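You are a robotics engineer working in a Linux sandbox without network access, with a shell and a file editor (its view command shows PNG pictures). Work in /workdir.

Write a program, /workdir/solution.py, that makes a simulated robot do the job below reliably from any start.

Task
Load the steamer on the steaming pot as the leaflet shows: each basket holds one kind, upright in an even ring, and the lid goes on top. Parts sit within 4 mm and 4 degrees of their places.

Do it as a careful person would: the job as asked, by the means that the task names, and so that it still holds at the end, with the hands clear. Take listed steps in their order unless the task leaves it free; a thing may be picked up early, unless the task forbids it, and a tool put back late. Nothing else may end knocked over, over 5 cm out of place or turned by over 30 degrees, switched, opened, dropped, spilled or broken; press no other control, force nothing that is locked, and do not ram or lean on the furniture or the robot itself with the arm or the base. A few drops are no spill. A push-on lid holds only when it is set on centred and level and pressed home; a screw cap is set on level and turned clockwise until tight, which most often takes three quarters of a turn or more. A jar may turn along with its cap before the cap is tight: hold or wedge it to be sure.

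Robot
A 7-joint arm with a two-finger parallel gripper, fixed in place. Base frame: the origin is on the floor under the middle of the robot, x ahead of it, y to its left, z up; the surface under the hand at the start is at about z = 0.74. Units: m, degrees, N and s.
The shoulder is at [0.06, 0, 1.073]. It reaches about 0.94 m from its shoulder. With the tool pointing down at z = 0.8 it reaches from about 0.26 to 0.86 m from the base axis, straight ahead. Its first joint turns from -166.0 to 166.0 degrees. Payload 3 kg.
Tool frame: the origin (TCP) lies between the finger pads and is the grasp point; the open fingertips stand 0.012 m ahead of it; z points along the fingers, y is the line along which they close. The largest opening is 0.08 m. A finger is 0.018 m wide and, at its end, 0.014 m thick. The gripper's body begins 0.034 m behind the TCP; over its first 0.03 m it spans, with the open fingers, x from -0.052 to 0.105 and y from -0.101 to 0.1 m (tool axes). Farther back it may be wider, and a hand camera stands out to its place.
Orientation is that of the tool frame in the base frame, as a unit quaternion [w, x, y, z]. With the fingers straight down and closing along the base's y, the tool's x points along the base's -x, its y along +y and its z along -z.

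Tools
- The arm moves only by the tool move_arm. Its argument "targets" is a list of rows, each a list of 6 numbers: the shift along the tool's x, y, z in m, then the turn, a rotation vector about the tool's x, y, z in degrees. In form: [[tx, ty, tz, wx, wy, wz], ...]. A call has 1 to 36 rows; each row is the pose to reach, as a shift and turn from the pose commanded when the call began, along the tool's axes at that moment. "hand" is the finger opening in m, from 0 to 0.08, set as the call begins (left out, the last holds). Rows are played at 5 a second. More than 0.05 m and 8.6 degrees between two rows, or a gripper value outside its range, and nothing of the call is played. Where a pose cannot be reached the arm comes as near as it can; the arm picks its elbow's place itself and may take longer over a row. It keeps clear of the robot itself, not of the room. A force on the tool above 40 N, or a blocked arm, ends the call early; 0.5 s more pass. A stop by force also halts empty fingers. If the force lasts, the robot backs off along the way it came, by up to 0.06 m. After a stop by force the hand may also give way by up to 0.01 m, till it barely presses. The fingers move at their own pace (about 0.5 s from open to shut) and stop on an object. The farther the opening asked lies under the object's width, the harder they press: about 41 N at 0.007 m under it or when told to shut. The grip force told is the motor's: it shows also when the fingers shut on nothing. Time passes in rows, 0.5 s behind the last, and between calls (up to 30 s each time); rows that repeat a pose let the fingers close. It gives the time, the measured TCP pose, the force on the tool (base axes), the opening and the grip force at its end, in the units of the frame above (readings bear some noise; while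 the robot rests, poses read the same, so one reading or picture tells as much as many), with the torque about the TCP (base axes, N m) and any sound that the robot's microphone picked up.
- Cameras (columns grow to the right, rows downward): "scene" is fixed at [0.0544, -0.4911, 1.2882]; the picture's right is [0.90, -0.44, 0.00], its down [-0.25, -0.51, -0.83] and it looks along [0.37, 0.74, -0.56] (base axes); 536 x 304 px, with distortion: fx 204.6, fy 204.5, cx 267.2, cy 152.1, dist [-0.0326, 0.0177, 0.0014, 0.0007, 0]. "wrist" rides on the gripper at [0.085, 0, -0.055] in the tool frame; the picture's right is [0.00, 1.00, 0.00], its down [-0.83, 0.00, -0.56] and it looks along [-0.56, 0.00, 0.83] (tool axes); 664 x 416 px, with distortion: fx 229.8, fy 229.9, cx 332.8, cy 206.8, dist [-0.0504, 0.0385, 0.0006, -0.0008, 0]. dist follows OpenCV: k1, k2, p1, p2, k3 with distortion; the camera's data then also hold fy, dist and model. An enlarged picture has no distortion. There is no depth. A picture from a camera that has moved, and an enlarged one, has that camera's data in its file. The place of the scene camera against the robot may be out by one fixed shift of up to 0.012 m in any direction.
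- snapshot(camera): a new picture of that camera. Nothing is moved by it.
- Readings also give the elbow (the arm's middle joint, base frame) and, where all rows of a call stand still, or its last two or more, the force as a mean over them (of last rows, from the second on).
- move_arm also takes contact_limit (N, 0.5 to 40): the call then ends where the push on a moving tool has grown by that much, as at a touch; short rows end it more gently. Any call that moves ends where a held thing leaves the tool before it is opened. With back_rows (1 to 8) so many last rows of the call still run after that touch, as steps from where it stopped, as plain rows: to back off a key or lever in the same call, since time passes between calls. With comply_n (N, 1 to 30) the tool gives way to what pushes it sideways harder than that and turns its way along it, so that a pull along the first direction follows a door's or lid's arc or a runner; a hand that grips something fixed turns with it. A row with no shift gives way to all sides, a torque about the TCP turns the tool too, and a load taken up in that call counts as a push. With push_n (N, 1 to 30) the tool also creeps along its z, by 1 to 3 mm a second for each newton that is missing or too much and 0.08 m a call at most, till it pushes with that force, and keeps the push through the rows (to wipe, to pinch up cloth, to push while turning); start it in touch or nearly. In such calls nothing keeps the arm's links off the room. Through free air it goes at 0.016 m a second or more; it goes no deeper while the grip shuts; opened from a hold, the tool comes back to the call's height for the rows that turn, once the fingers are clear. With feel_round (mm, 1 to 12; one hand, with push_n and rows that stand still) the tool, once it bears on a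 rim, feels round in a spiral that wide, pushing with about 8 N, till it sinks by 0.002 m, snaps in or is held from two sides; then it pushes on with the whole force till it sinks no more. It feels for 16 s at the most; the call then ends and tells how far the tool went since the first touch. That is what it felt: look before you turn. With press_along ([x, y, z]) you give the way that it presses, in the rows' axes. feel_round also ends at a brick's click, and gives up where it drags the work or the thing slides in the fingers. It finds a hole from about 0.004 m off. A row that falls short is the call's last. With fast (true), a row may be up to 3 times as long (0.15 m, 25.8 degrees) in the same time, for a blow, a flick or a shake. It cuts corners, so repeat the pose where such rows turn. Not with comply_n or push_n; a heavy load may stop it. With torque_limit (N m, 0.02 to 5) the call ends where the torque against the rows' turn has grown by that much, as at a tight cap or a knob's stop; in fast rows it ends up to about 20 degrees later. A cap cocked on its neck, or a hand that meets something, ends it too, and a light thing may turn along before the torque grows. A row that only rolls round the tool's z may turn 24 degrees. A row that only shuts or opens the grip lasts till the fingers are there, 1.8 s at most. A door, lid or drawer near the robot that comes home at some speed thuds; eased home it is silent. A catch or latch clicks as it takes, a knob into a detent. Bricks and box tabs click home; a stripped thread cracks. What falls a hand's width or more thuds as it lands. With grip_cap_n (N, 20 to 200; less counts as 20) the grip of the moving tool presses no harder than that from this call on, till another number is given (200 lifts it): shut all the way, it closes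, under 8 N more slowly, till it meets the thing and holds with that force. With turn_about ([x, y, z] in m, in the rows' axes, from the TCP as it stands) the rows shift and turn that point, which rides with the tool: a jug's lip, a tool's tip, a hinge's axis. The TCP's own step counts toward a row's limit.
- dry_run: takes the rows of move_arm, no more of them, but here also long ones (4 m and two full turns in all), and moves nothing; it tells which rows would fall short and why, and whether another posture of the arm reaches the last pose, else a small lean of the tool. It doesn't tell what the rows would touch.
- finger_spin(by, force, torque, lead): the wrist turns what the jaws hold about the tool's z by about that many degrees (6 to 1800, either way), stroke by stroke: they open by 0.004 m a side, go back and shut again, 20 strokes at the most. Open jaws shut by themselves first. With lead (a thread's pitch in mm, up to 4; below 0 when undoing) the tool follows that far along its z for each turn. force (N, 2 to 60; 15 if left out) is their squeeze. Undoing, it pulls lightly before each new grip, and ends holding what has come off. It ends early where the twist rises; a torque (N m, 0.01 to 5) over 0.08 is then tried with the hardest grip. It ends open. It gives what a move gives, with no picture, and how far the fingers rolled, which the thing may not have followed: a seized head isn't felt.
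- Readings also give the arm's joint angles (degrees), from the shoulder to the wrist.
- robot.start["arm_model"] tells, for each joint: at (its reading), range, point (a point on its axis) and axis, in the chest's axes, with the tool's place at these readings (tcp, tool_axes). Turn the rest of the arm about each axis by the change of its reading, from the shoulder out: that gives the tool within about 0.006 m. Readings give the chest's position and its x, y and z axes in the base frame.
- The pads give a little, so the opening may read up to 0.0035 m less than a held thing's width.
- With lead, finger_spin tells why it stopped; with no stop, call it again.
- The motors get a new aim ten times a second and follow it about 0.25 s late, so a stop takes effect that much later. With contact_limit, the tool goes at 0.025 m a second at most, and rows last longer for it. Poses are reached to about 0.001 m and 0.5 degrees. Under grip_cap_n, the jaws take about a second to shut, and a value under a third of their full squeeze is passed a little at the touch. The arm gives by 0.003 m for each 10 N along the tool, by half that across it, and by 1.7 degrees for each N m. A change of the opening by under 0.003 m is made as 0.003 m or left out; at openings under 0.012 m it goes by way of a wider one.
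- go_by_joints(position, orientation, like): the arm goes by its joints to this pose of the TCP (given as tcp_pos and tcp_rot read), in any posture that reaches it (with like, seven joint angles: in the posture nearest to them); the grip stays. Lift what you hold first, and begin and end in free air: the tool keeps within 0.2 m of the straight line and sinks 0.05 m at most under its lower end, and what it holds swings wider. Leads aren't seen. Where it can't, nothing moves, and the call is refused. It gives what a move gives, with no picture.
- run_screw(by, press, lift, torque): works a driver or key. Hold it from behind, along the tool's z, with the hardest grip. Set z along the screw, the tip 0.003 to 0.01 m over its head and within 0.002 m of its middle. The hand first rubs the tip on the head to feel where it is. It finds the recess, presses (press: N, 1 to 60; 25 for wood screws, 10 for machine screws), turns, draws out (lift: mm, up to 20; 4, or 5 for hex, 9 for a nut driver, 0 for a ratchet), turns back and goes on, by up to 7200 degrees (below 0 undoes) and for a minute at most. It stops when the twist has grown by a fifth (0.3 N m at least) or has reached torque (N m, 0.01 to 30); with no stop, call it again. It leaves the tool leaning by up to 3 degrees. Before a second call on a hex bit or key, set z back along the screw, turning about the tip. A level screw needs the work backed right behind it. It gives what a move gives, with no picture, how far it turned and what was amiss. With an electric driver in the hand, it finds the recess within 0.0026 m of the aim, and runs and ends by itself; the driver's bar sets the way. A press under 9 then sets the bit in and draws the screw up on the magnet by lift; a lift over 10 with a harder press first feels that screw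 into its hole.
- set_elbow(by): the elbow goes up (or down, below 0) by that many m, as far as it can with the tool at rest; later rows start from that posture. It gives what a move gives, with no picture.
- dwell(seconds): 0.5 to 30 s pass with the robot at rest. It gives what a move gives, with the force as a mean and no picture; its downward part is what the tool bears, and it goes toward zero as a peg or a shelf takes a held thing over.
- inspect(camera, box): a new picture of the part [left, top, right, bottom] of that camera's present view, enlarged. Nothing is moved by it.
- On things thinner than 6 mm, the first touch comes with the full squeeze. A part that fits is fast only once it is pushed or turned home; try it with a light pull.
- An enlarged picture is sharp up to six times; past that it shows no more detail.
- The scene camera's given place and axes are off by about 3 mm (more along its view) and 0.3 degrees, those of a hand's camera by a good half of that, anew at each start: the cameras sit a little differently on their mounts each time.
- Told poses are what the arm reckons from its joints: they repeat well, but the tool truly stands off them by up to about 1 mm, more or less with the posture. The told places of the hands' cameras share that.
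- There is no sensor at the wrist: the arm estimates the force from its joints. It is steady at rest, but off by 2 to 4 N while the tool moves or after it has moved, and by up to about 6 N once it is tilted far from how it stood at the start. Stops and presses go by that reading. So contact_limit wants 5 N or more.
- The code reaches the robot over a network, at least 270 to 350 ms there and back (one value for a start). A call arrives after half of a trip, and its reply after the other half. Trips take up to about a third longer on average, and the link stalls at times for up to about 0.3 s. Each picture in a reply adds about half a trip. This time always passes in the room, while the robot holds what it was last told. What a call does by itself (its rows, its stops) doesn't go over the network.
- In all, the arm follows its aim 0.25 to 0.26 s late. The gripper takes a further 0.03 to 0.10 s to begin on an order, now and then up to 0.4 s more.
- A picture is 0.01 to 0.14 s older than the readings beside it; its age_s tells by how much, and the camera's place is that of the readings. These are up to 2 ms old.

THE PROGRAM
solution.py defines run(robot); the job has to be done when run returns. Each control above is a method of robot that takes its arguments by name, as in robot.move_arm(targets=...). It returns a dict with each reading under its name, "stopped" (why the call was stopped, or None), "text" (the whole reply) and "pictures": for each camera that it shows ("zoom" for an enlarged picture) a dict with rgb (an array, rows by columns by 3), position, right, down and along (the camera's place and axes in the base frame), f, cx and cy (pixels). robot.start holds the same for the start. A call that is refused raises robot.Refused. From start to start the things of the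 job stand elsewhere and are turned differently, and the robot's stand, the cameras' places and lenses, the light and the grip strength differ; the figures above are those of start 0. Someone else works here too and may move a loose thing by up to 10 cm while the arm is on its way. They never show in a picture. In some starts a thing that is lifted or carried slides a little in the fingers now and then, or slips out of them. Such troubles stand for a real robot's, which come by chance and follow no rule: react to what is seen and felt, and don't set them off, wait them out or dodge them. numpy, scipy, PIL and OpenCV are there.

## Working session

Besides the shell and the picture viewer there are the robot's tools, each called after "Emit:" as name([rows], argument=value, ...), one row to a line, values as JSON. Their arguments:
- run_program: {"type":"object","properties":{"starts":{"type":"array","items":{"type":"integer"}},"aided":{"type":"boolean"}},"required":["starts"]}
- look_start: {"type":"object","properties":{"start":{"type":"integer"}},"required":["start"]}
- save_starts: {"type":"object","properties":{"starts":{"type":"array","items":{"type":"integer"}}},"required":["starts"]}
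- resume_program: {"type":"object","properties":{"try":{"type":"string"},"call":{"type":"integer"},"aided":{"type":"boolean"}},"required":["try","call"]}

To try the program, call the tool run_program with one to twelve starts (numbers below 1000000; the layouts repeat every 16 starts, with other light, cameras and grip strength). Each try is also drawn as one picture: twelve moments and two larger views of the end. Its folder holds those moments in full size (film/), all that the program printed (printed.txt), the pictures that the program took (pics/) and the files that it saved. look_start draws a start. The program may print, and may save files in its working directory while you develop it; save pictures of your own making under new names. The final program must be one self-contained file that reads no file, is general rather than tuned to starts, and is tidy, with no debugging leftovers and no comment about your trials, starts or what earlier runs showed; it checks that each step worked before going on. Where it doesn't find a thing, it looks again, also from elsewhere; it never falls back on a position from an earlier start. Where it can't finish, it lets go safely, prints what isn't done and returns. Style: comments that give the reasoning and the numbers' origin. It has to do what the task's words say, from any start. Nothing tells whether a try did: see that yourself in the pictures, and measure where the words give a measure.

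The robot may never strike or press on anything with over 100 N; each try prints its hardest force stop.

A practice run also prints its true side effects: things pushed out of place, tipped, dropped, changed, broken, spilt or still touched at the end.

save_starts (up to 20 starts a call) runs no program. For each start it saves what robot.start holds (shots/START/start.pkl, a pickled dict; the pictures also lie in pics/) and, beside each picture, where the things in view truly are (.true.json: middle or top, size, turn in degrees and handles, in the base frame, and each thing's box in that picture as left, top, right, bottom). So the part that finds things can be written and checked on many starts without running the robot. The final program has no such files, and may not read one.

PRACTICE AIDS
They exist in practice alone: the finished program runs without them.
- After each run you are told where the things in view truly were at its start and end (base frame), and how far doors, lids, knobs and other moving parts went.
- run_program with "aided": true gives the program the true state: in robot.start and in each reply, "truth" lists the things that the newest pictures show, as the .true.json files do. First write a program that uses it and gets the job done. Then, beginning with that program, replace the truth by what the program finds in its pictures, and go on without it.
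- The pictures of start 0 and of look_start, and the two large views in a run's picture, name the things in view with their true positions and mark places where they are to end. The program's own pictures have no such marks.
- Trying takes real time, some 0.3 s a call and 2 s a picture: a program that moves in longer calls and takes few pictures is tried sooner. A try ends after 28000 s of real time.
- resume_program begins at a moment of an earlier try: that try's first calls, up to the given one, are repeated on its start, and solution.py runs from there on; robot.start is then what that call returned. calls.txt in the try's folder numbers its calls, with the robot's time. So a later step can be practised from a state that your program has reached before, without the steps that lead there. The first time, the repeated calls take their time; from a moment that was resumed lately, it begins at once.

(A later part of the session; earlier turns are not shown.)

```bash
cd /workdir && cat src/p1_head.py src/p2_arm.py
```

```text
"""Load the bamboo steamer on the steaming pot as its leaflet shows.

The leaflet's steps: a basket on the pot, 4 white buns, a basket, 4 green dumplings, a basket,
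5 yellow dumplings, the lid.

All parts are solids of revolution, so one method measures them all: edges in the wrist camera's
pictures are planes that touch the part, and the part's pose is fitted to these planes.  Each part
is measured before it is gripped, again in the hand just above its place, and again once it is
let go; what does not sit right is taken up and set again.

Lengths are in m and angles in degrees.  A tool pose is [x, y, z, yaw, pitch, roll]: all angles
zero is fingers down with the camera on the -x side, and a positive pitch raises the camera.
"""
import contextlib
import copy
import itertools
from collections import Counter
from dataclasses import dataclass, replace
from functools import lru_cache, partial

import cv2
import numpy as np
from scipy.optimize import differential_evolution, linear_sum_assignment
from scipy.spatial.transform import Rotation
from scipy.stats import qmc

MM = 0.001
UP = np.array([0.0, 0.0, 1.0])


class Setback(Exception):
    """A step did not work out; the job looks again and goes on from what it then sees."""


class Unavailable(Setback):
    """A part is not where it was, or the empty hand cannot get at it; another one may do."""


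# ---------------------------------------------------------------------------------------------
# The parts
# ---------------------------------------------------------------------------------------------

@dataclass(frozen=True)
class Colour:
    """A material's (log red/green, log blue/green), which runs along a line as the light varies."""
    start: tuple
    end: tuple
    spread: float
    darkest: float = 0.0    # least log brightness; it tells neutral things from black ones

    def likeness(self, seen):
        """From 0 to 1, for samples of (log brightness, log red/green, log blue/green)."""
        line = np.subtract(self.end, self.start)
        off = seen[..., 1:] - self.start
        off = off - np.clip(off @ line / (line @ line), 0, 1)[..., None] * line
        like = 1 / (1 + ((off ** 2).sum(axis=-1) / self.spread ** 2) ** 2)
        return np.nan_to_num(like * np.clip((seen[..., 0] - self.darkest) / 0.3, 0, 1))


# Colours as the wrist camera shows them once its cast is taken out against the blue table top.
TABLE_HUE = (-0.19, 0.18)
TABLE = Colour((-0.15, 0.14), (-0.28, 0.27), 0.06)
SLATE = Colour((-0.02, 0.04), (-0.07, 0.09), 0.05)
STEEL = Colour((-0.02, 0.05), (0.05, 0.0), 0.08, darkest=4.0)
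DOUGH = Colour((-0.02, 0.02), (0.08, -0.12), 0.08, darkest=3.3)
BAMBOO = Colour((0.14, -0.26), (0.36, -0.60), 0.10)
FILLING = Colour((0.14, -0.52), (0.32, -0.33), 0.10)


@dataclass(frozen=True, eq=False)
class Kind:
    """Shape and colour of a part, which is a solid of revolution about its axis."""
    name: str
    colour: Colour
    radius: float
    height: float
    solid: np.ndarray       # rings (inner and outer radius, bottom, top) that the hand must avoid
    outline: tuple = ()     # a dumpling's convex pieces, as (radius, height) nodes
    rims: tuple = ()        # circles (radius, height, +1 for an outer edge or -1 for an inner one)
    waist: float = 0.0      # height at which a dumpling is best held
    tipping: float = 0.0    # tilt from which a dumpling still rights itself, by its outline
    lying: float = 0.0      # tilt at which it comes to rest otherwise
    narrowest: float = 0.0  # the jaws stay this far apart on it, whatever they feel


def mm(*rows):
    return np.array(rows, float) * MM


# Sizes are measured on enlarged pictures of the parts.  A bun is held where it is widest; an open
# dumpling, whose wall is straight, so high up that the pads take its frill as well.  That wall
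# gives way easily, and a dent of a tenth of its width spoils it: the jaws stay 0.6 mm short of it.
BUN = (mm((15.6, 0), (19.4, 3.2), (21, 8.3), (20.1, 15.4), (17.2, 20.5), (11.6, 25.7), (5.7, 28.6)),
       mm((5.6, 29), (4, 32)))
WHITE = Kind("white bun", DOUGH, 21 * MM, 32 * MM, mm((0, 21, 0, 21), (0, 13, 0, 32)),
             outline=BUN, waist=11 * MM, tipping=68, lying=135)
GREEN = Kind("green dumpling", Colour((-0.29, -0.55), (-0.24, -0.90), 0.15), 19 * MM, 29 * MM,
             WHITE.solid * 19 / 21, outline=tuple(piece * 19 / 21 for piece in BUN),
             waist=10.5 * MM, tipping=68, lying=135)
YELLOW = Kind("yellow dumpling", Colour((0.15, -0.70), (0.26, -1.35), 0.10), 15.5 * MM, 31 * MM,
              mm((0, 15.5, 0, 31)),
              outline=(mm((12.3, 0), (15.1, 4), (15.6, 12.5), (15.1, 17.7), (13.8, 23)),
                       mm((14, 22.8), (15.6, 27.9), (0, 31))),
              waist=18 * MM, tipping=32, lying=90, narrowest=28.5 * MM)
POT = Kind("pot", STEEL, 82 * MM, 60 * MM, mm((0, 76, 0, 60), (0, 82, 54, 60)),
           rims=((81.6 * MM, 59.5 * MM, 1),))
BASKET = Kind("basket", BAMBOO, 79 * MM, 56 * MM, mm((73, 79, 0, 56), (0, 79, 0, 12)),
              rims=((72.8 * MM, 56 * MM, -1), (79 * MM, 56 * MM, 1)))
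LID = Kind("lid", BAMBOO, 81 * MM, 58 * MM, mm((0, 81, 0, 26), (0, 55, 0, 34), (0, 14, 0, 58)),
           rims=((80 * MM, 22 * MM, 1),))
DUMPLINGS = (WHITE, GREEN, YELLOW)

FOOT_DEPTH = 8 * MM         # the foot ring of a basket or the lid sinks this far into its seat
BASKET_FLOOR = 12 * MM      # top of the slats over the basket's foot
BASKET_INNER = 73 * MM
SLAT_PITCH = 14 * MM
HANDLE_HEIGHT = 42 * MM
HANDLE_HALF_LENGTH = 22 * MM
SLATE_THICKNESS = 10 * MM
TABLE_HEIGHT = 0.74         # as told; the pot's rim gives the exact figure
SQUARE = 0.25               # sine of the 15 degrees within which pads meet a dumpling square
LEVEL = 2.0                 # with its foot ring on the rim of its seat, a part leans by 3 or more
UPRIGHT = 12.0              # a dumpling on level ground either stands or leans far more than this

# From the leaflet's drawings, scaled by the basket's width: the slats run along the pot's handle
# bars, and piece i of n stands 41 mm from the middle, (i + 1/2) / n of a turn from the slats.
LAYERS = ((WHITE, 4), (GREEN, 4), (YELLOW, 5))
RING_RADIUS = 41 * MM


@dataclass(eq=False)
class Thing:
    """A part and where it is: the middle of its underside, its axis and its slats' direction."""
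    kind: Kind
    foot: np.ndarray
    axis: np.ndarray
    turn: float = 0.0
    score: float = 1.0      # how plainly it showed in the survey

    def at(self, height):
        return self.foot + height * self.axis

    @property
    def middle(self):
        return self.at(0.45 * self.kind.height)

    @property
    def grip_point(self):
        """A dumpling's waist; one that lies on its side is gripped nearer its middle."""
        return self.at(self.kind.waist if self.tilt < 60 else self.kind.height / 2.4)

    @property
    def tilt(self):
        return angle_between(self.axis, UP)

    def extent(self, direction):
        """How far a dumpling reaches from its foot along a unit direction."""
        return support(np.vstack(self.kind.outline), direction @ self.axis)

    def width(self, direction):
        """A dumpling's width between pads that close along that direction.  If they meet it
        nearly square to its axis, they turn it square."""
        if abs(direction @ self.axis) < SQUARE:
            return 2 * self.kind.radius
        return self.extent(direction) + self.extent(-direction)

    @property
    def lowest(self):
        return self.foot[2] - self.extent(-UP)

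    def circle(self, radius, height, count):
        """Points of a circle about the axis, and the outward direction at each."""
        first, second = across(self.axis)
        outward = heading(np.arange(count) * 360 / count)[:, :2] @ [first, second]
        return self.at(height) + radius * outward, outward

    def nudged(self, change):
        """The same part, shifted by three numbers and tipped about its middle by two more."""
        first, second = across(self.axis)
        axis = unit(self.axis + change[3] * first + change[4] * second)
        foot = self.middle + change[:3] - 0.45 * self.kind.height * axis
        return replace(self, axis=axis, foot=foot)

    def distance(self, points):
        """How far points lie from the part; below zero inside it."""
        height = (points - self.foot) @ self.axis
        radius = np.linalg.norm(points - self.foot - height[..., None] * self.axis, axis=-1)
        return np.min([beyond(np.maximum(radius - outer, inner - radius if inner else -1),
                              np.maximum(height - top, bottom - height))
                       for inner, outer, bottom, top in self.kind.solid], axis=0)

    def hull(self, margin=0.0):
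        """Points round the part's outside."""
        return np.vstack([self.circle(outer + margin, height, 24)[0]
                          for _, outer, bottom, top in self.kind.solid
                          for height in (bottom, top + margin)])

    def convex_pieces(self):
        """Hulls that fill the part; a basket counts as 36 lengths of wall."""
        if self.kind is not BASKET:
            return [self.hull()]
        corners = np.array([self.circle(radius, height, 36)[0] for height in (0, BASKET.height)
                            for radius in (BASKET_INNER, BASKET.radius)])
        return [corners[:, [i - 1, i]].reshape(-1, 3) for i in range(36)]

    def moved(self, shift=0.0, rotation=np.eye(3)):
        """The same part after the rigid motion p -> rotation p + shift."""
        return replace(self, foot=rotation @ self.foot + shift, axis=rotation @ self.axis)


# ---------------------------------------------------------------------------------------------
# Geometry
# ---------------------------------------------------------------------------------------------

DOWN = np.diag([-1.0, 1.0, -1.0])
SHOULDER = np.array([0.06, 0.0, 1.073])


def unit(v):
    return v / np.linalg.norm(v, axis=-1, keepdims=True)


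def heading(degrees):
    """Level unit vector(s) at that angle from the base's x."""
    a = np.radians(degrees)
    return np.stack([np.cos(a), np.sin(a), np.zeros_like(a)], axis=-1)


def bearing(v):
    return np.degrees(np.arctan2(v[1], v[0]))


def azimuth(point):
    return bearing(point[:3] - SHOULDER)


def wrap(degrees, period=360.0):
    return (degrees + period / 2) % period - period / 2


def apart(a, b):
    """Level distance between two points."""
    return float(np.hypot(a[0] - b[0], a[1] - b[1]))


def angle_between(a, b):
    return float(np.degrees(np.arccos(np.clip(a @ b, -1.0, 1.0))))


def across(axis):
    """Two unit vectors at right angles to the axis and to each other."""
    first = unit(np.cross(axis, np.eye(3)[np.argmin(np.abs(axis))]))
    return first, np.cross(axis, first)


def beyond(*excesses):
    """Distance from a box, given how far a point lies past it along each of its axes."""
    return (np.sqrt(sum(np.maximum(excess, 0) ** 2 for excess in excesses))
            + np.minimum(np.max(excesses, axis=0), 0))


def support(outline, cosine):
    """Reach of a convex solid of revolution along directions with that cosine to its axis."""
    cosine = np.asarray(cosine)[..., None]
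    sine = np.sqrt(np.maximum(1.0 - cosine ** 2, 0.0))
    return (outline[:, 0] * sine + outline[:, 1] * cosine).max(axis=-1)


def axes_of(pose):
    """Tool axes (as columns) of one pose or of an array of poses."""
    return Rotation.from_euler("ZYX", np.asarray(pose)[..., 3:], degrees=True).as_matrix() @ DOWN


def make_pose(position, yaw, pitch=0.0, roll=0.0):
    return np.array([*position, yaw, pitch, roll], float)


def pose_from(position, axes, near_yaw):
    yaw, pitch, roll = Rotation.from_matrix(axes @ DOWN).as_euler("ZYX", degrees=True)
    return make_pose(position, near_yaw + wrap(yaw - near_yaw), pitch, roll)


def shifted(pose, shift):
    return pose + np.r_[shift, 0.0, 0.0, 0.0]


def backed(pose, distance):
    return shifted(pose, -distance * axes_of(pose)[:, 2])


def into_tool(thing, pose):
    axes = axes_of(pose)
    return replace(thing.moved(-axes.T @ pose[:3], axes.T), turn=thing.turn - pose[3])


def out_of_tool(thing, pose):
    return replace(thing.moved(pose[:3], axes_of(pose)), turn=thing.turn + pose[3])


def leeway(x, y, z, axes=np.eye(3)):
    """Three spans, given in mm, as vectors along these axes."""
    return mm(x, y, z)[:, None] * axes.T


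def spread_points(count, dimensions):
    """Evenly scattered points in the cube from -1 to 1, the first of them its middle."""
    points = 2 * qmc.Halton(dimensions, scramble=False).random(count) - 1
    points[0] = 0.0
    return points


def search(score, centre, spans, count=600, rounds=4):
    """The best of ever narrower scatters about a centre; score takes all trials at once."""
    centre, spans = np.array(centre, float), np.array(spans, float)
    scatter = spread_points(count, len(centre))
    for _ in range(rounds):
        trials = centre + spans * scatter
        centre = trials[np.argmax(score(trials))]
        spans = spans * min(0.5, 3 * count ** (-1 / len(centre)))
    return centre


def least_squares(residuals, start, scale, rounds=12):
    """Gauss-Newton with Cauchy weights, so that stray edges count for little.

    residuals(x) gives the measured misfits (softened beyond scale) and the prior ones (not
    softened, in units of their spread).  Gives the best x and its cost.
    """
    def both(x):
        measured, prior = residuals(x)
        return np.r_[measured / scale, prior], len(measured)

    def cost(r, n):
        return np.log1p(r[:n] ** 2).sum() + (r[n:] ** 2).sum()

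    x = np.array(start, float)
    r, n = both(x)
    for _ in range(rounds):
        weight = np.r_[1 / (1 + r[:n] ** 2), np.ones(len(r) - n)]
        slope = np.stack([(both(x + 1e-5 * e)[0] - r) / 1e-5 for e in np.eye(len(x))], axis=1)
        normal = slope.T @ (weight[:, None] * slope)
        step = -np.linalg.solve(normal + 1e-4 * np.diag(np.diag(normal)) + 1e-6 * np.eye(len(x)),
                                slope.T @ (weight * r))
        for share in (1.5, 1.0, 0.4, 0.1):
            trial = both(x + share * step)[0]
            if cost(trial, n) < cost(r, n):
                break
        gain = cost(r, n) - cost(trial, n)
        if gain > 0:
            x, r = x + share * step, trial
        if gain < 0.01:
            break
    return x, cost(r, n)


# ---------------------------------------------------------------------------------------------
# The arm
# ---------------------------------------------------------------------------------------------

# Joint 7 lets the tool's yaw run from 111 degrees under the arm's azimuth to 217 over it; the
# elbow's swing uses up to 20 of these.
YAW_RANGE = (-92.0, 198.0)
# The wrist's middle lies 0.207 m behind the TCP and 0.088 m toward the elbow.  Its distance from
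# the shoulder runs from 0.20 m (arm folded) to 0.719 m (arm stretched).
WRIST_BACK, WRIST_SIDE = 0.207, 0.088
WRIST_REACH = (0.215, 0.712)
# The forearm bulges to one side of the wrist.  Balls of 55 mm radius fill it: each lies so far
# along joint 6's axis, and so far toward the elbow.
FOREARM = mm((0, 0), (45, 0), (85, 0), (80, 55), (75, 110), (50, 165), (0, 220), (0, 280))
FOREARM_RADIUS = 55 * MM


def yaws_at(position, yaw, period=360.0):
    """The values of that yaw, give or take whole periods, that joint 7 allows at a position."""
    first = azimuth(position) + YAW_RANGE[0]
    return np.arange(first + (yaw - first) % period, azimuth(position) + YAW_RANGE[1], period)


def block(x, y, z, spacing):
    """Points over the faces of a box with these ranges, all in mm."""
    sides = [np.linspace(low, high, int(np.ceil((high - low) / spacing)) + 1)
             for low, high in (x, y, z)]
    points = np.stack(np.meshgrid(*sides), axis=-1).reshape(-1, 3)
    outermost = (points == points.min(axis=0)) | (points == points.max(axis=0))
    return points[outermost.any(axis=1)] * MM


def hand_pieces(opening):
    """Points over the hand in tool axes, from the task's figures and from pictures of it."""
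    tip = block((-9.5, 9.5), (0, 14), (-5, 12), 7)
    root = block((-10.5, 10.5), (0, 14), (-35, -5), 7)
    root[:, 1] += np.interp(root[:, 2], mm(-21, -5), mm(12, 0))     # it bends outward
    fingers = [(piece + [0, opening / 2, 0]) * [1, side, 1]
               for piece in (tip, root) for side in (-1, 1)]
    neck = np.vstack([Thing(POT, np.zeros(3), UP).circle(50 * MM, z, 12)[0]
                      for z in mm(-110, -140, -170, -200, -230, -260)])
    return [*fingers, block((-21, 21), (-103, 103), (-100, -35), 14),
            block((-53, -25), (-25, 25), (-90, -35), 14),
            block((25, 112), (-20, 20), (-85, -42), 14), neck]


@lru_cache(maxsize=64)
def hand_points(opening):
    return np.vstack(hand_pieces(opening))


def subdivide(poses, step, turn):
    """Poses along the straight legs between the given ones, without the first."""
    path = []
    for a, b in zip(poses, poses[1:]):
        change = np.abs(b - a)
        count = max(np.linalg.norm(change[:3]) / step, change[3:].sum() / turn)
        count = int(np.ceil(count - 1e-6))
        path += [a + (b - a) * (i + 1) / count for i in range(count)]
    return path


class Arm:
    """Moves the tool along poses and knows which poses the joints allow."""

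    def __init__(self, robot):
        self.robot = robot
        self.model = {key: np.array(value) for key, value in robot.start["arm_model"].items()}
        self.chest = np.array(robot.start["chest position"])
        self.note(robot.start, 0.0)

    def note(self, reading, near_yaw=None):
        """Keep a reading.  Moves are reckoned from the measured pose, so errors do not add up."""
        w, x, y, z = reading["tcp_rot"]
        self.pose = pose_from(reading["tcp_pos"], Rotation.from_quat([x, y, z, w]).as_matrix(),
                              self.pose[3] if near_yaw is None else near_yaw)
        self.reading, self.opening = reading, reading["finger_gap"]

    @property
    def squeeze(self):
        """The force on what is between the fingers.  Fingers shut on nothing press too, but a
        basket's wall keeps them 5 mm apart."""
        return self.reading["grip_force"] if self.opening > 2.5 * MM else 0.0

    def follow(self, poses, step=0.035, **options):
        """Go through the poses, by that step in each row.  Gives why a call stopped, or None."""
        path = subdivide([self.pose, *poses], step, 7.0) or [self.pose]
        alarms = 0
        while path:
            # 22 rows of 7 degrees keep each row's rotation vector short of the wrap at 180.
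            rows, start = np.array(path[:22]), self.pose
            axes = axes_of(start)
            turns = Rotation.from_matrix(axes.T @ axes_of(rows)).as_rotvec(degrees=True)
            targets = np.c_[(rows[:, :3] - start[:3]) @ axes, turns]
            self.note(self.robot.move_arm(targets=targets.tolist(), **options))
            # Poses are reached to 1 mm and 0.5 degrees, and a long way adds up to 1 per cent.
            errors = np.linalg.norm((rows - self.pose) / [MM, MM, MM, 0.5, 0.5, 0.5], axis=1)
            stopped = self.reading["stopped"]
            if stopped and "left the tool" in stopped and self.opening > 2.5 * MM and alarms < 5:
                # A soft thing that gives in the grip raises this alarm too; the caller checks.
                alarms += 1
                path = subdivide([self.pose, *path[errors.argmin():]], step, 7.0) or [self.pose]
            elif stopped or errors[-1] > 4 + 10 * np.linalg.norm(targets[-1, :3]) + len(rows) / 10:
                return stopped or "it fell short"
            else:
                path = path[len(rows):]
        return None

    def swing(self, pose):
        """Go to a pose in free air by the joints, which also brings the elbow back up."""
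        x, y, z, w = Rotation.from_matrix(axes_of(pose)).as_quat()
        self.note(self.robot.go_by_joints(position=pose[:3].tolist(), orientation=[w, x, y, z],
                                          like=self.joints_for(pose).tolist()), pose[3])
        if self.reading["stopped"]:
            raise Setback(f"the arm stopped: {self.reading['stopped']}")

    def hand(self, opening):
        self.note(self.robot.move_arm(targets=[[0.0] * 6], hand=float(min(opening, 0.08))))

    def stroke(self, opening, least):
        """Close the jaws to about that opening, but not under the least.  They move by whole
        millimetres from where they stand, and by no fewer than 3, so they open a little first."""
        self.hand(opening + 4 * MM)
        steps = min(round((self.opening - opening) / MM), (self.opening - least) // MM)
        self.hand(self.opening - steps * MM)

    def settle(self):
        self.note(self.robot.dwell(seconds=0.5))

    def feel(self):
        """A light grip's force to about 0.15 N: a single reading is twice as far off.  The motor's
        brief peaks, which say nothing of the grip, count as none."""
        forces = []
        for _ in range(4):
            self.settle()
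            forces.append(self.squeeze if self.squeeze < 4 else 0.0)
        return np.mean(forces)

    @property
    def turned_over(self):
        """Near the base the arm may turn its wrist over, where its joints soon reach their ends."""
        return abs(self.reading["joint angles"][4]) > 100

    def raise_elbow(self):
        """Turns about the base leave the elbow swung out; bring it back up before work."""
        if abs(self.reading["joint angles"][2]) > 22:
            self.note(self.robot.set_elbow(by=0.1))

    def forward(self, joints):
        """TCP, tool axes, and each joint's point and axis, at these joint angles."""
        model = self.model
        turns = Rotation.from_rotvec(model["axis"] * (joints - model["at"])[:, None],
                                     degrees=True).as_matrix()
        rotation, shift = np.eye(3), self.chest
        points, axes = [], []
        for turn, point, axis in zip(turns, model["point"], model["axis"]):
            points.append(rotation @ point + shift)
            axes.append(rotation @ axis)
            rotation = rotation @ turn
            shift = points[-1] - rotation @ point
        return (rotation @ model["tcp"] + shift, rotation @ model["tool_axes"].T,
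                np.array(points), np.array(axes))

    def joints_for(self, pose):
        """Joint angles with the elbow up that bring the tool to that pose, or as near as can be."""
        goal = axes_of(pose)
        facing = azimuth(pose[:3] - WRIST_BACK * goal[:, 2])
        joints = np.array([facing, 15.0, 0.0, 120.0, 0.0, 45.0, facing - pose[3]])
        mobility = np.array([1.0, 1.0, 0.15, 1.0, 1.0, 1.0, 1.0])     # the elbow swings last
        for _ in range(25):
            tcp, axes, points, joint_axes = self.forward(joints)
            error = np.r_[pose[:3] - tcp, 0.3 * Rotation.from_matrix(goal @ axes.T).as_rotvec()]
            if np.abs(error).max() < 0.5 * MM:
                break
            slope = np.vstack([np.cross(joint_axes, tcp - points).T, 0.3 * joint_axes.T]) * mobility
            step = mobility * (slope.T @ np.linalg.solve(slope @ slope.T + 2e-4 * np.eye(6), error))
            joints = joints + np.degrees(step) * min(1.0, 0.5 / np.abs(step).max())
        return joints

    def posture(self, pose):
        """The middles of balls that fill the forearm at a pose, or None if it is out of reach."""
        if stretch(pose) > WRIST_REACH[1]:
            return None
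        joints, limits = self.joints_for(pose), self.model["range"]
        tcp, tool, points, axes = self.forward(joints)
        free = np.minimum(joints - limits[:, 0], limits[:, 1] - joints)
        if not (np.linalg.norm(tcp - pose[:3]) < 1 * MM
                and WRIST_REACH[0] < np.linalg.norm(points[5] - SHOULDER) < WRIST_REACH[1]
                and free[3] > 1.5 and np.delete(free, 3).min() > 8 and abs(joints[4]) < 110):
            return None
        balls = points[5] + FOREARM @ [axes[5], unit(points[3] - points[5])]
        # The arm picks its elbow's place itself, which turns the wrist about the tool a little.
        swings = Rotation.from_rotvec(np.outer([-20, 0, 20], tool[:, 2]), degrees=True).as_matrix()
        return tcp + ((balls - tcp) @ swings).reshape(-1, 3)


def stretch(pose):
    """How far the wrist's middle has to be from the shoulder."""
    finger, back = axes_of(pose)[:, 2], backed(pose, WRIST_BACK)[:3] - SHOULDER
    return np.linalg.norm(back - WRIST_SIDE * unit(back - (back @ finger) * finger))


def within_reach(pose):
    """The pose, shifted toward or away from the base just enough for an easy reach."""
    outward = heading(azimuth(pose))
    finger = axes_of(pose)[:, 2]
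    sideways = unit(outward - (outward @ finger) * finger)
    wrist = pose[:3] - WRIST_BACK * finger - WRIST_SIDE * sideways
    rise, out = wrist[2] - SHOULDER[2], (wrist - SHOULDER) @ outward
    # However high the wrist is, it stays 0.22 m out, so that the hand clears the upper arm.
    nearest = max(np.sqrt(max((WRIST_REACH[0] + 0.03) ** 2 - rise ** 2, 0.0)), 0.22)
    farthest = np.sqrt(max((WRIST_REACH[1] - 0.015) ** 2 - rise ** 2, 0.0))
    return shifted(pose, outward * (np.clip(out, nearest, farthest) - out))
```

```bash
cd /workdir && sed -n 1,330p src/p5_job.py
```

```text
# ---------------------------------------------------------------------------------------------
# Moving among the things, and looking at them
# ---------------------------------------------------------------------------------------------

# The hand comes and goes straight along its fingers for this far.  That also lifts what it holds
# over any part that someone may have put in the way.
APPROACH = 0.065
HOVER = 0.03                # a basket or the lid is measured this far over its seat
CREDIBLE = 0.4              # share of a part's edges that must suit a pose; a true one has 0.6 to 1
CHANCE = 0.25               # well over the 0.1 that stray edges reach where no rim is
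LIGHT_GRIP = 0.6            # the least force that carries a dumpling safely
STIFFNESS = 0.7 / MM        # how the grip force grows as the pads sink into one
SURVEY_HEIGHT = 1.12        # of the TCP: a hand's width over the leaflet and the finished steamer


def way_in(pose):
    """A working pose, and two more on the straight way to it."""
    return [backed(pose, share * APPROACH) for share in (0, 0.4, 1)]


def overhead(angle, radius, yaw):
    """A pose over everything, at that azimuth and distance, with the hand at that yaw to the arm.
    At a pitch of 22 the fingers leave free all that lies straight under the camera."""
    position = SHOULDER * [1, 1, 0] + radius * heading(angle) + SURVEY_HEIGHT * UP
    return within_reach(make_pose(position, angle + yaw, 22))


def routes(start, goal):
    """Ways between two poses, the simplest first: straight, then ever higher over the things.
    Close to the base the hand has to go outward before it can rise, and if the steamer stands
    there, round the base before that."""
    yield [goal]
    for steps_aside in ((0, 0), (-25, 0), (25, 0), (0, -25), (0, 25)):
        ends = [make_pose(SHOULDER + apart(pose, SHOULDER) * heading(azimuth(pose) + angle)
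                          + (pose[2] - SHOULDER[2]) * UP, pose[3] + angle, *pose[4:])
                for pose, angle in zip((start, goal), steps_aside)]
        for height in np.arange(max(start[2], goal[2]), SURVEY_HEIGHT + 0.08, 0.03):
            over = [make_pose([*pose[:2], height], pose[3]) for pose in ends]
            way = over[:1] + subdivide(over, 0.05, 45)
            yield [ends[0], *map(within_reach, way), ends[1], goal]
            yield [ends[0], *map(within_reach, [ends[0], *way, ends[1]]), ends[1], goal]


def squarely(piece, pose):
    """Whether a hand at that pose takes an upright dumpling from above, well within the pads."""
    waist = into_tool(piece, pose).at(piece.kind.waist)
    return max(piece.tilt, abs(pose[4])) < UPRIGHT and abs(waist[0]) < 5 * MM and waist[2] < 11 * MM


class Camera:
    """Takes the wrist camera's pictures and knows its colour cast and its error on its mount."""

    def __init__(self, arm):
        self.arm = arm
        data, tool = arm.robot.start["pictures"]["wrist"], axes_of(arm.pose)
        self.place = (data["position"] - arm.pose[:3]) @ tool
        self.axes = np.array([data["right"], data["down"], data["along"]]) @ tool
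        self.focal, self.centre = data["f"], np.array([data["cx"], data["cy"]])
        self.corner = np.array(np.shape(data["rgb"])[1::-1]) - 1
        self.cast = np.zeros(3, np.float32)
        self.mount = np.zeros(6)

    def eye(self, pose):
        return pose[:3] + axes_of(pose) @ self.place

    def pose_to_see(self, point, distance, yaw, pitch, lower):
        """The pose that shows a point from that distance, so many degrees under the middle row."""
        tool = axes_of(make_pose(point, yaw, pitch))
        sight = heading(lower)[:2] @ self.axes[[2, 1]]
        return make_pose(point - tool @ (distance * sight + self.place), yaw, pitch)

    def picture(self, data):
        """A picture without the fingers and the gripper's front."""
        # The camera's place tells where the arm has settled since its last reading.
        tool = np.array([data["right"], data["down"], data["along"]]).T @ self.axes
        self.arm.pose = pose_from(data["position"] - tool @ self.place, tool, self.arm.pose[3])
        picture = Picture(data, self.arm.pose)
        picture.remount(self.mount)
        picture.colours -= self.cast
        # The fingers are taken 2 mm farther in, where they squeeze what they hold out of shape.
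        front = [piece[piece[:, 2] > -45 * MM] @ axes_of(picture.pose).T
                 for piece in hand_pieces(self.arm.opening - 4 * MM)[:5]]
        return picture.without([picture.pose[:3] + piece for piece in front], 7)

    def snapshot(self):
        return self.picture(self.arm.robot.snapshot(camera="wrist")["pictures"]["wrist"])

    def zoom(self, thing, margin=0.02):
        """An enlarged picture of a thing and that margin round it."""
        pose = self.arm.pose
        local = (thing.hull(margin) - self.eye(pose)) @ axes_of(pose) @ self.axes.T
        pixels = self.centre + self.focal * local[:, :2] / np.maximum(local[:, 2:], 0.01)
        first = np.clip(pixels.min(axis=0), 0, self.corner - 60)
        last = np.clip(pixels.max(axis=0), first + 60, self.corner)
        box = [int(value) for value in (*first, *last)]
        return self.picture(self.arm.robot.inspect(camera="wrist", box=box)["pictures"]["zoom"])

    def balance(self, pictures):
        """Take the colour cast out of these pictures and all later ones."""
        table = np.vstack([table_pixels(picture) for picture in pictures])
        if not len(table):
            raise Setback("the table is not in the pictures")
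        change = np.r_[0.0, np.median(table[:, 1:], axis=0) - TABLE_HUE].astype(np.float32)
        self.cast += change
        for picture in pictures:
            picture.colours -= change


class Worker:
    """The arm, its camera and what it knows of the table."""

    def __init__(self, robot):
        self.arm = Arm(robot)
        self.camera = Camera(self.arm)
        self.scene = Scene()
        self.held = None        # the part in the hand, in tool axes
        self.source = None      # the pose at which it was taken
        self.slips = Counter()  # how often each kind has slipped out of the fingers
        self.surveys = 0
        self.overview = []      # the last survey's pictures
        self.false_alarms = []  # places where a close look did not find what the survey showed

    # -- planning ------------------------------------------------------------------------------

    def room(self, poses, points, without=None):
        """The least room of points that ride with the tool.  The ground's height is known far
        better than the places of things, so a millimetre over it counts as four."""
        poses = np.atleast_2d(poses)
        points = poses[:, None, :3] + points @ axes_of(poses).transpose(0, 2, 1)
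        return min(self.scene.room(points, without).min(),
                   4 * self.scene.above_ground(points).min())

    def arm_fits(self, pose):
        """Whether the joints allow a pose with the forearm clear of everything."""
        balls = self.arm.posture(pose)
        return balls is not None and self.scene.room(balls).min() > FOREARM_RADIUS + 12 * MM

    def cheapest(self, options, trouble):
        """Of (cost, pose, ...) options, the best once the slow trouble(pose, ...) is added."""
        best, lowest = None, np.inf
        for cost, *option in sorted(options, key=lambda option: option[0]):
            if cost >= lowest:
                break
            cost += trouble(*option)
            if cost < lowest:
                best, lowest = option, cost
        return best

    def tightness(self, pose, points, without=None, least=3 * MM, plenty=15 * MM):
        """What speaks against working at a pose: 0 with plenty of room, 3 with the least."""
        way = way_in(pose)
        room = self.room(pose, points, without)
        if room >= least:
            room = self.room(way, points, without)
        if room < least or not (self.arm_fits(way[0]) and self.arm_fits(way[-1])):
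            return np.inf
        return 3 * max(plenty - room, 0) / (plenty - least)

    def turning(self, yaw):
        """A small cost, so that the wrist does not turn more than it has to."""
        return abs(yaw - self.arm.pose[3]) / 300

    def still_held(self):
        """A dumpling's light grip can read as none, so then the camera has the last word."""
        pressing = self.arm.squeeze > 0.4       # empty fingers read up to 0.3 N
        if pressing or self.held.kind not in DUMPLINGS:
            return pressing
        piece = out_of_tool(self.held, self.arm.pose)
        core = piece.circle(0.4 * piece.kind.radius, piece.kind.waist, 12)[0]
        return piece.kind.colour.likeness(self.camera.zoom(piece).sample(core)).mean() > 0.2

    def move(self, *poses, **options):
        """A move that has to arrive, and with the held part."""
        why = self.arm.follow(poses, **options)
        if self.held and not self.still_held():
            kind, self.held = self.held.kind, None
            self.slips[kind] += 1
            self.arm.hand(max(self.arm.opening + 8 * MM, 0.02))
            raise Setback(f"the {kind.name} slipped out of the fingers")
        if why:
            raise Setback(f"the arm stopped: {why}")

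    def riding_points(self):
        """Points over the hand and what it holds."""
        points = hand_points(self.arm.opening)
        return np.vstack([points, self.held.hull()]) if self.held else points

    def swing_up(self):
        """Get out of a cramped posture by the joints, on the way up that has the most room."""
        arm, points = self.arm, self.riding_points()

        def room(goal):
            way = np.linspace(arm.reading["joint angles"], arm.joints_for(goal), 16)[1:]
            return self.room([pose_from(*arm.forward(joints)[:2], 0.0) for joints in way], points)

        goals = [overhead(azimuth(arm.pose) + angle, radius, yaw) for angle in (0, -25, 25)
                 for radius in (0.5, 0.35) for yaw in (0, 60, -60, 120, 180)]
        for goal in sorted(goals, key=room, reverse=True) if self.scene.clutter else goals:
            with contextlib.suppress(arm.robot.Refused):
                return arm.swing(goal)
        raise Setback("the arm finds no way up")

    def route_to(self, goal):
        """The first clear way to a pose in free air, or None."""
        start, points = self.arm.pose, self.riding_points()
        needed = min(0.02, 0.8 * self.room([start, goal], points))
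        for route in routes(start, goal):
            path = subdivide([start, *route], 0.015, 8.0) or [goal]
            if self.room(path, points) >= needed and all(map(self.arm_fits, path[1:])):
                return route
        return None

    def unwind(self):
        """Level the hand as low down as there is room for it; that mostly turns the wrist back."""
        pose, points = self.arm.pose, self.riding_points()
        needed = min(0.02, 0.8 * self.room(pose, points))
        for height in np.arange(pose[2] + 0.05, SURVEY_HEIGHT, 0.03):
            level = within_reach(make_pose([*pose[:2], height], pose[3]))
            if self.room(subdivide([pose, level], 0.015, 8.0), points) >= needed:
                self.arm.follow([level])
                return

    def rise(self):
        """Take the hand up to where it clears everything; straight up, if no way is known."""
        pose = self.arm.pose
        way = subdivide([pose, make_pose([*pose[:2], SURVEY_HEIGHT], pose[3])], 0.05, 45)
        way = [within_reach(step) for step in way]
        if way and self.scene.clutter:
            way = self.route_to(way[-1]) or way
        if self.arm.follow(way) or self.arm.turned_over:
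            self.swing_up()

    def travel(self, goal):
        """Go to a pose in free air; where no way is clear from here, begin anew from above."""
        if self.arm.turned_over:
            self.unwind()
        route = None if self.arm.turned_over else self.route_to(goal)
        if not route:
            self.rise()
            route = self.route_to(goal)
        if not route:
            raise Setback("there is no clear way for the hand")
        self.move(*route)
        self.arm.raise_elbow()

    # -- looking -------------------------------------------------------------------------------

    def sweep(self, azimuths, radius, yaw):
        """Pictures from above, beginning at the nearer end."""
        pictures = []
        for angle in sorted(azimuths, reverse=azimuth(self.arm.pose) > np.mean(azimuths)):
            self.arm.swing(overhead(angle, radius, yaw))
            pictures.append(self.camera.snapshot())
        return pictures

    def look_over_table(self):
        """Take pictures of the whole table, each time from other places."""
        offset = wrap(11.0 * self.surveys, 30.0)
        self.surveys += 1
        self.rise()
        self.arm.hand(0.015)        # nearly shut fingers hide the least
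        pictures = self.sweep(np.arange(-90, 91, 30) + offset, 0.56, 0)
        self.camera.balance(pictures)
        # With the hand turned round, the camera stands over the far half of the table.
        angles = [azimuth(view.pose) for view in pictures if len(table_pixels(view)) > 40000]
        if angles:
            pictures += self.sweep(np.arange(min(angles), max(angles) + 15, 25), 0.6, 180)
        self.overview = pictures
        self.arm.hand(0.06)

    def seek(self, thing, spans, tip):
        """The pot, a basket or the lid where the last survey shows it, within that leeway and that
        tip of a guess; if it does not show, the guess."""
        found, agreed = find_round(taken_nearest(self.overview, thing.foot, 3), thing, spans, tip)
        return found if agreed > CHANCE else replace(thing)

    def likeliest(self, things):
        """Things by how plainly they showed; those that a close look did not bear out come last."""
        return sorted(things, key=lambda thing: -thing.score + 0.3 * sum(
            apart(thing.foot, place) < 0.015 for place in self.false_alarms))

    def survey(self):
        """Look over the whole table and note all that is on it."""
        scene, moved = self.scene, False
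        self.look_over_table()
        if len(scene.stack) > 1:        # someone may have moved the steamer, by up to 10 cm
            top = scene.stack[-1]
            shift = self.seek(top, leeway(105, 105, 4), 1).foot - top.foot
            moved = apart(shift, np.zeros(2)) > 8 * MM
            scene.shift_steamer(shift * moved)
        built = [thing.hull(3 * MM) for thing in scene.stack if len(scene.stack) > 1]
        survey = Survey([picture.without(built) for picture in self.overview], scene.height)
        scene.table, scene.slate, bamboo = survey.table, survey.slate(), survey.bamboo()
        open_pot = survey.pot(bamboo) if len(scene.stack) < 2 else None
        if open_pot:
            scene.stack = [open_pot]
        elif not scene.stack:
            raise Setback("the pot is not in the pictures")
        scene.leaflet = scene.leaflet or survey.leaflet(scene.stack[0])
        scene.loose = [thing for thing in bamboo if apart(thing.foot, scene.stack[0].foot) > 0.12]
        large = [scene.leaflet, *scene.stack, *scene.loose]
        for kind in DUMPLINGS:
            pieces = [piece for piece in survey.dumplings(kind, scene.slate)
                      if min(thing.distance(piece.middle) for thing in large) > 0.4 * kind.radius]
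            # Paper and glints score up to 0.45: such a spot counts only if dumplings are lacking.
            scene.loose += [piece for rank, piece in enumerate(self.likeliest(pieces))
                            if piece.score > 0.45 or rank < scene.still_loose(kind)]
        scene.clutter = survey.clutter([scene.slate, scene.leaflet, *scene.stack, *scene.loose])
        if open_pot:
            self.measure_pot()
        elif moved:
            self.measure_steamer()

    def measure_steamer(self):
        """Take the place and the turn of the whole steamer from its top basket."""
        top = self.scene.stack[-1]
        found = replace(top)
        turn = slat_direction(self.measure(found), found)[0]
        self.scene.shift_steamer(found.foot - top.foot, wrap(turn - top.turn, 180))

    def measure_pot(self):
        """See the pot from all round; that also shows how the camera sits on its mount."""
        scene, pot = self.scene, self.scene.stack[0]
        pictures = []
        for turn, distance, pitch in ((190, 0.2, 0), (180, 0.3, 25), (100, 0.2, 0), (10, 0.2, 0),
                                      (0, 0.3, 30), (-80, 0.2, 0)):
            self.travel(within_reach(self.camera.pose_to_see(
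                pot.at(POT.height), distance, azimuth(pot.foot) + turn, pitch, -8)))
            pictures.append(self.camera.zoom(pot, 0.03))
        mount, found, agreed = calibrate(pictures, pot)
```

```bash
cd /workdir && cat work/hz.py; cat runs/057_start101/log.txt | head -45; cat work/dev.py
```

```text
import glob,sys,numpy as np
def series(f):
    S=[];cur=None
    for l in open(f):
        if l.startswith('#'): cur=[l[2:].strip()[:34],[]]; S.append(cur); continue
        p=l.split()
        if p[0]=='W': continue
        g,asked=float(p[1]),float(p[2]); aim=g-round(g-asked)
        G=[float(x) for x in p[4:-1:2]]; F=[float(x) for x in p[5:-1:2]]
        cur[1].append((aim,G[-1],np.median(F)))
    return S
for r in sys.argv[1:]:
  for f in sorted(glob.glob('runs/%s_*/log.txt'%r)):
    for name,R in series(f):
        if not R or 'white' in name: continue
        s=''.join('L' if F>1.2 and G<a-.7 else 'n' if F>=.45 else '~' if F>.22 else '.' for a,G,F in R)
        c=''.join('%d'%np.clip(round((31-(G+F/.75))*2),0,9) if .22<F<1.5 else ' ' for a,G,F in R)
        a=''.join('%d'%np.clip(round((31-a)*2),0,9) for a,G,F in R)
        print(f[5:17].ljust(13),name[:7].ljust(7),s[:22].ljust(22),'aim',a[:22].ljust(22),'c',c[:22])
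# skip the yellow dumpling is not where it was
# b 0 [411.  38. 740.] yaw 106
33.10 32.6 30.03 1.5 29.9 0.3 29.9 0.6 29.9 0.8 0
33.10 33.0 29.43 1.6 28.1 2.7 28.1 2.4 28.1 2.3 0
33.10 33.0 29.43 1.5 29.2 1.1 29.2 1.5 29.2 0.7 0
33.10 33.3 29.73 1.1 29.6 1.0 29.6 0.6 29.6 0.9 0
33.10 33.5 29.93 1.5 29.6 0.3 29.6 0.7 29.6 0.3 0
33.10 32.6 30.03 1.1 29.8 1.1 29.9 1.0 29.8 0.7 0
33.10 32.8 29.23 1.5 29.2 1.0 29.2 1.9 29.2 1.4 0
33.10 33.2 29.63 1.6 29.6 2.0 29.6 1.4 29.6 1.3 0
33.10 33.5 29.93 1.6 29.8 0.8 29.8 0.7 29.8 1.5 0
33.10 32.8 29.23 1.5 29.1 0.9 29.1 0.9 29.1 1.7 0
33.10 33.2 29.63 1.1 27.9 2.1 30.8 0.1 30.8 0.2 0
33.10 33.8 29.23 1.2 29.1 1.3 29.1 0.9 29.1 1.4 0
33.10 33.2 29.63 1.5 30.8 0.0 30.8 0.1 30.8 0.0 0
33.10 33.7 29.13 1.0 29.1 1.8 29.1 1.2 29.1 1.0 0
33.10 33.2 29.63 1.0 30.1 0.0 30.1 0.0 30.1 0.0 0
33.10 33.2 29.63 1.6 30.1 0.0 30.1 0.0 30.1 0.1 0
33.10 33.2 29.63 1.0 30.1 0.0 30.1 0.1 30.1 0.0 0
33.10 33.2 29.63 1.6 30.1 0.1 30.1 0.0 30.1 0.1 0
# c 1 [412.  39. 739.] yaw 196
32.30 32.1 28.53 1.3 28.4 1.2 28.4 1.6 28.4 1.8 0
32.30 32.5 28.93 1.5 27.5 2.7 27.5 2.5 27.5 2.4 0
32.30 32.5 28.93 1.1 28.7 1.4 28.7 0.8 28.7 0.9 0
32.30 32.8 28.23 1.3 28.2 1.5 28.2 1.7 28.2 1.8 0
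32.30 32.1 28.53 1.6 28.6 0.8 28.6 1.6 28.6 1.2 0
32.30 32.5 28.93 1.5 28.7 1.3 28.7 1.2 28.7 0.6 0
32.30 32.8 28.23 1.3 28.2 1.8 28.2 1.4 28.2 1.7 0
32.30 32.1 28.53 1.3 28.6 1.3 28.6 1.5 28.6 1.5 0
32.30 32.5 28.93 1.6 28.7 0.9 28.7 1.4 28.7 1.3 0
32.30 32.8 28.23 1.3 28.1 1.6 28.1 1.5 28.1 1.6 0
32.30 32.1 28.53 1.3 28.6 1.8 28.6 1.3 28.6 1.2 0
32.30 32.5 28.93 1.5 28.7 1.0 28.7 0.9 28.7 1.6 0
32.30 32.6 29.03 1.1 29.1 1.0 29.1 1.0 29.1 1.7 0
32.30 32.0 28.43 1.3 28.2 1.3 28.4 1.4 28.4 1.4 0
32.30 32.5 28.93 1.6 27.4 2.6 27.4 2.2 27.4 3.1 0
32.30 32.3 28.73 1.0 28.6 1.5 28.6 1.1 28.6 0.8 0
32.30 32.6 29.03 1.6 28.7 1.3 28.7 1.1 28.7 1.1 0
32.30 32.0 28.43 1.0 27.4 3.1 27.2 2.5 27.2 2.7 0
# b 0 [759. 170. 739.] yaw 5
33.10 33.2 29.63 1.5 29.8 1.5 29.8 1.8 29.8 2.3 0
33.10 32.6 30.03 1.6 30.1 2.0 30.1 1.6 30.1 1.4 0
33.10 33.2 29.63 1.5 27.9 1.8 27.9 2.6 27.9 2.3 0
33.10 33.0 29.43 1.6 27.9 2.0 27.9 2.7 27.9 2.8 0
33.10 33.0 29.43 1.5 27.9 2.4 27.9 2.2 27.9 2.2 0


# ---- development log ----
import time as _time, pickle as _pickle, traceback as _tb
_log=open('dev.txt','w',buffering=1); _T0=_time.time(); _state={}
np.set_printoptions(precision=1,suppress=True,linewidth=200)
def _say(*a): print('%6.1f'%_state['arm'].reading['time'] if 'arm' in _state else '', 'c%d p%d'%(_state.get('calls',0),_state.get('pics',0)),*a,file=_log)
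def _t(t): return '%s %s tilt %.1f turn %.1f'%(t.kind.name[:6],t.foot*1e3,t.tilt,t.turn)
def _p(p): return str(np.r_[p[:3]*1e3,p[3:]])
def _truth(t):
    T=[x for x in _state.get('truth') or [] if x['name'].split()[-1]==t.kind.name.split()[-1] and (t.kind not in DUMPLINGS or t.kind.name.split()[0] in x['name'])]
    if not T: return ''
    c=t.at(t.kind.height/2); x=min(T,key=lambda x:np.linalg.norm(c-x['centre']))
    return ' | err %s true tilt %s yaw %s'%((c-x['centre'])*1e3,x['tilt'],x['yaw']) if np.linalg.norm(c-x['centre'])<.05 else ''
def _wrap(cls,name,after):
    f=getattr(cls,name) if cls else globals()[name]
    def g(*a,**k):
        r=f(*a,**k); after(r,*a,**k); return r
    if cls: setattr(cls,name,g)
    else: globals()[name]=g
_wrap(Worker,'measure',lambda r,s,t,**k:_say('measure',_t(t),'ag %.2f'%_state['ag'],_truth(t)))
_wrap(Worker,'fit_lying',lambda r,s,p,t:r<.55 and _say(' fit_lying ag %.2f'%r,_t(t)))
_wrap(Scene,'note_neighbours',lambda r,s,p,P:[_say(' NEIGHBOUR',_t(t),_truth(t)) for t in s.loose if t.score==0 and apart(t.foot,p.foot)<.09])
_wrap(Worker,'confirm',lambda r,s,t:_say(' confirm',t.kind.name[:6]+('+held' if s.held else ''),'ag %.2f'%_state['ag']))
_wrap(None,'agreement',lambda r,*a:_state.update(ag=r))
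_wrap(Worker,'look_at_held',lambda r,s:_say(' held: mid',s.held.middle*1e3,'axis',s.held.axis*57.3,_t(r),'ag %.2f'%_state['ag'],'F',s.arm.reading['grip_force'],_truth(r)))
_wrap(Worker,'take',lambda r,s,t,g,o,m=0:_say(' took' if r else ' MISS',t.kind.name[:6],m,_p(g),'open %.0f gap %.1f F %.1f'%(o*1e3,s.arm.opening*1e3,s.arm.reading['grip_force']),'Fs',_state.pop('Fs',''),'mid',r and s.held.middle*1e3,'J',s.arm.reading['joint angles']))
_wrap(Arm,'feel',lambda r,s:_state.update(Fs=_state.get('Fs','')+'%.1f/%.2f '%(s.opening*1e3,r)))
_wrap(Worker,'let_go',lambda r,s,p,o:_say(' let go',_p(p),_t(r),_truth(r)))
_wrap(Worker,'survey',lambda r,s:_say('SURVEY h %.1f mount'%(s.scene.height*1e3),s.camera.mount*1e3,_t(s.scene.stack[0]),_truth(s.scene.stack[0]),'\n   '+' '.join('%s(%.0f,%.0f)%.2f'%(t.kind.name[0],*t.foot[:2]*1e3,t.score) for t in s.scene.loose),(s.scene.clutter.gaps==0).sum()))
def _ring(r,s,kind,n):
    b=s.scene.stack[-1]; n=dict(LAYERS)[kind]; P=b.at(BASKET_FLOOR)+RING_RADIUS*heading(b.turn+(np.arange(n)+.5)*360/n)
    _say('RING',' '.join('%s t%.0f'%((t.foot-min(P,key=lambda p:apart(p,t.foot)))*1e3,t.tilt) for t in s.scene.loaded))
_wrap(Job,'look_into_basket',_ring)
_wrap(Job,'add_to_stack',lambda r,s,k:_say('STACKED',(s.scene.stack[-1].foot-s.scene.stack[0].foot)*1e3,'turn %.1f'%(s.scene.stack[-1].turn-s.scene.stack[0].turn)))
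def _tail(t): return repr('|'.join(l for l in t.split('\n')[8:] if not l.startswith(('joints allow','chest','elbow','joint angles')))[:300])
def _fol(r,s,poses,**k):
    if r: _say('STOP',r,'goal',_p(poses[-1]),'at',_p(s.pose),s.reading['joint angles'],s.reading['force'],_tail(s.reading['text']))
_wrap(Arm,'follow',_fol)
def _sb(r,s,*a):
    _say('SETBACK',*a,'ag %.2f'%_state.get('ag',0)); _state['sb']=_state.get('sb',0)+(type(s) is Setback)
    if _state['sb']>_state.get('maxsb',8): raise RuntimeError('too many setbacks')
_wrap(Setback,'__init__',_sb)
_wrap(Arm,'__init__',lambda r,s,robot:_state.update(arm=s))
class _Robot:
    def __init__(s,r): s.r=r; s.start=r.start; s.Refused=r.Refused
    def __getattr__(s,n):
        def g(**k):
            if _state.get('calls',0)>2600: raise RuntimeError('too many calls')
            r=getattr(s.r,n)(**k); _state['calls']=_state.get('calls',0)+1; _state['pics']=_state.get('pics',0)+(n in('snapshot','inspect'))
            if r.get('stopped') and not ('left the tool' in r['stopped'] and 1<r['grip_force']<4): _say('stopped',r['stopped'][:60],'F',r['grip_force'],'gap',r['finger_gap'])
            if r.get('truth'): _state['truth']=r['truth']
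            if 'sound' in r['text'].lower() or 'heard' in r['text'].lower(): _say('SOUND',repr(r['text'][-200:]))
            return r
        return g
_run=run
def run(robot):
    try: _run(_Robot(robot))
    except Exception: _say(_tb.format_exc()); print(_tb.format_exc()[-600:])
    print('real %.0f'%(_time.time()-_T0))
def _true_ring(r,s,kind,n):
    T=_state.get('truth') or []; pot=[x for x in T if 'pot' in x['name']]
    b=s.scene.stack[-1]; p=s.scene.stack[0]; c=np.array(pot[0]['centre']) if pot else p.foot; turn=p.turn+wrap(pot[0]['yaw']-p.turn,180) if pot else p.turn
    P=c+RING_RADIUS*heading(turn+(np.arange(n)+.5)*360/n)
    D=[x for x in T if kind.name.split()[0] in x['name'] and apart(x['centre'],c)<.07]
    _say('TRUERING',kind.name[0],len(D),'pot' if pot else 'own',' '.join('%.1f/t%d'%(1e3*min(apart(q,x['centre']) for q in P),x['tilt']) for x in D))
_wrap(Job,'fill',_true_ring)
```

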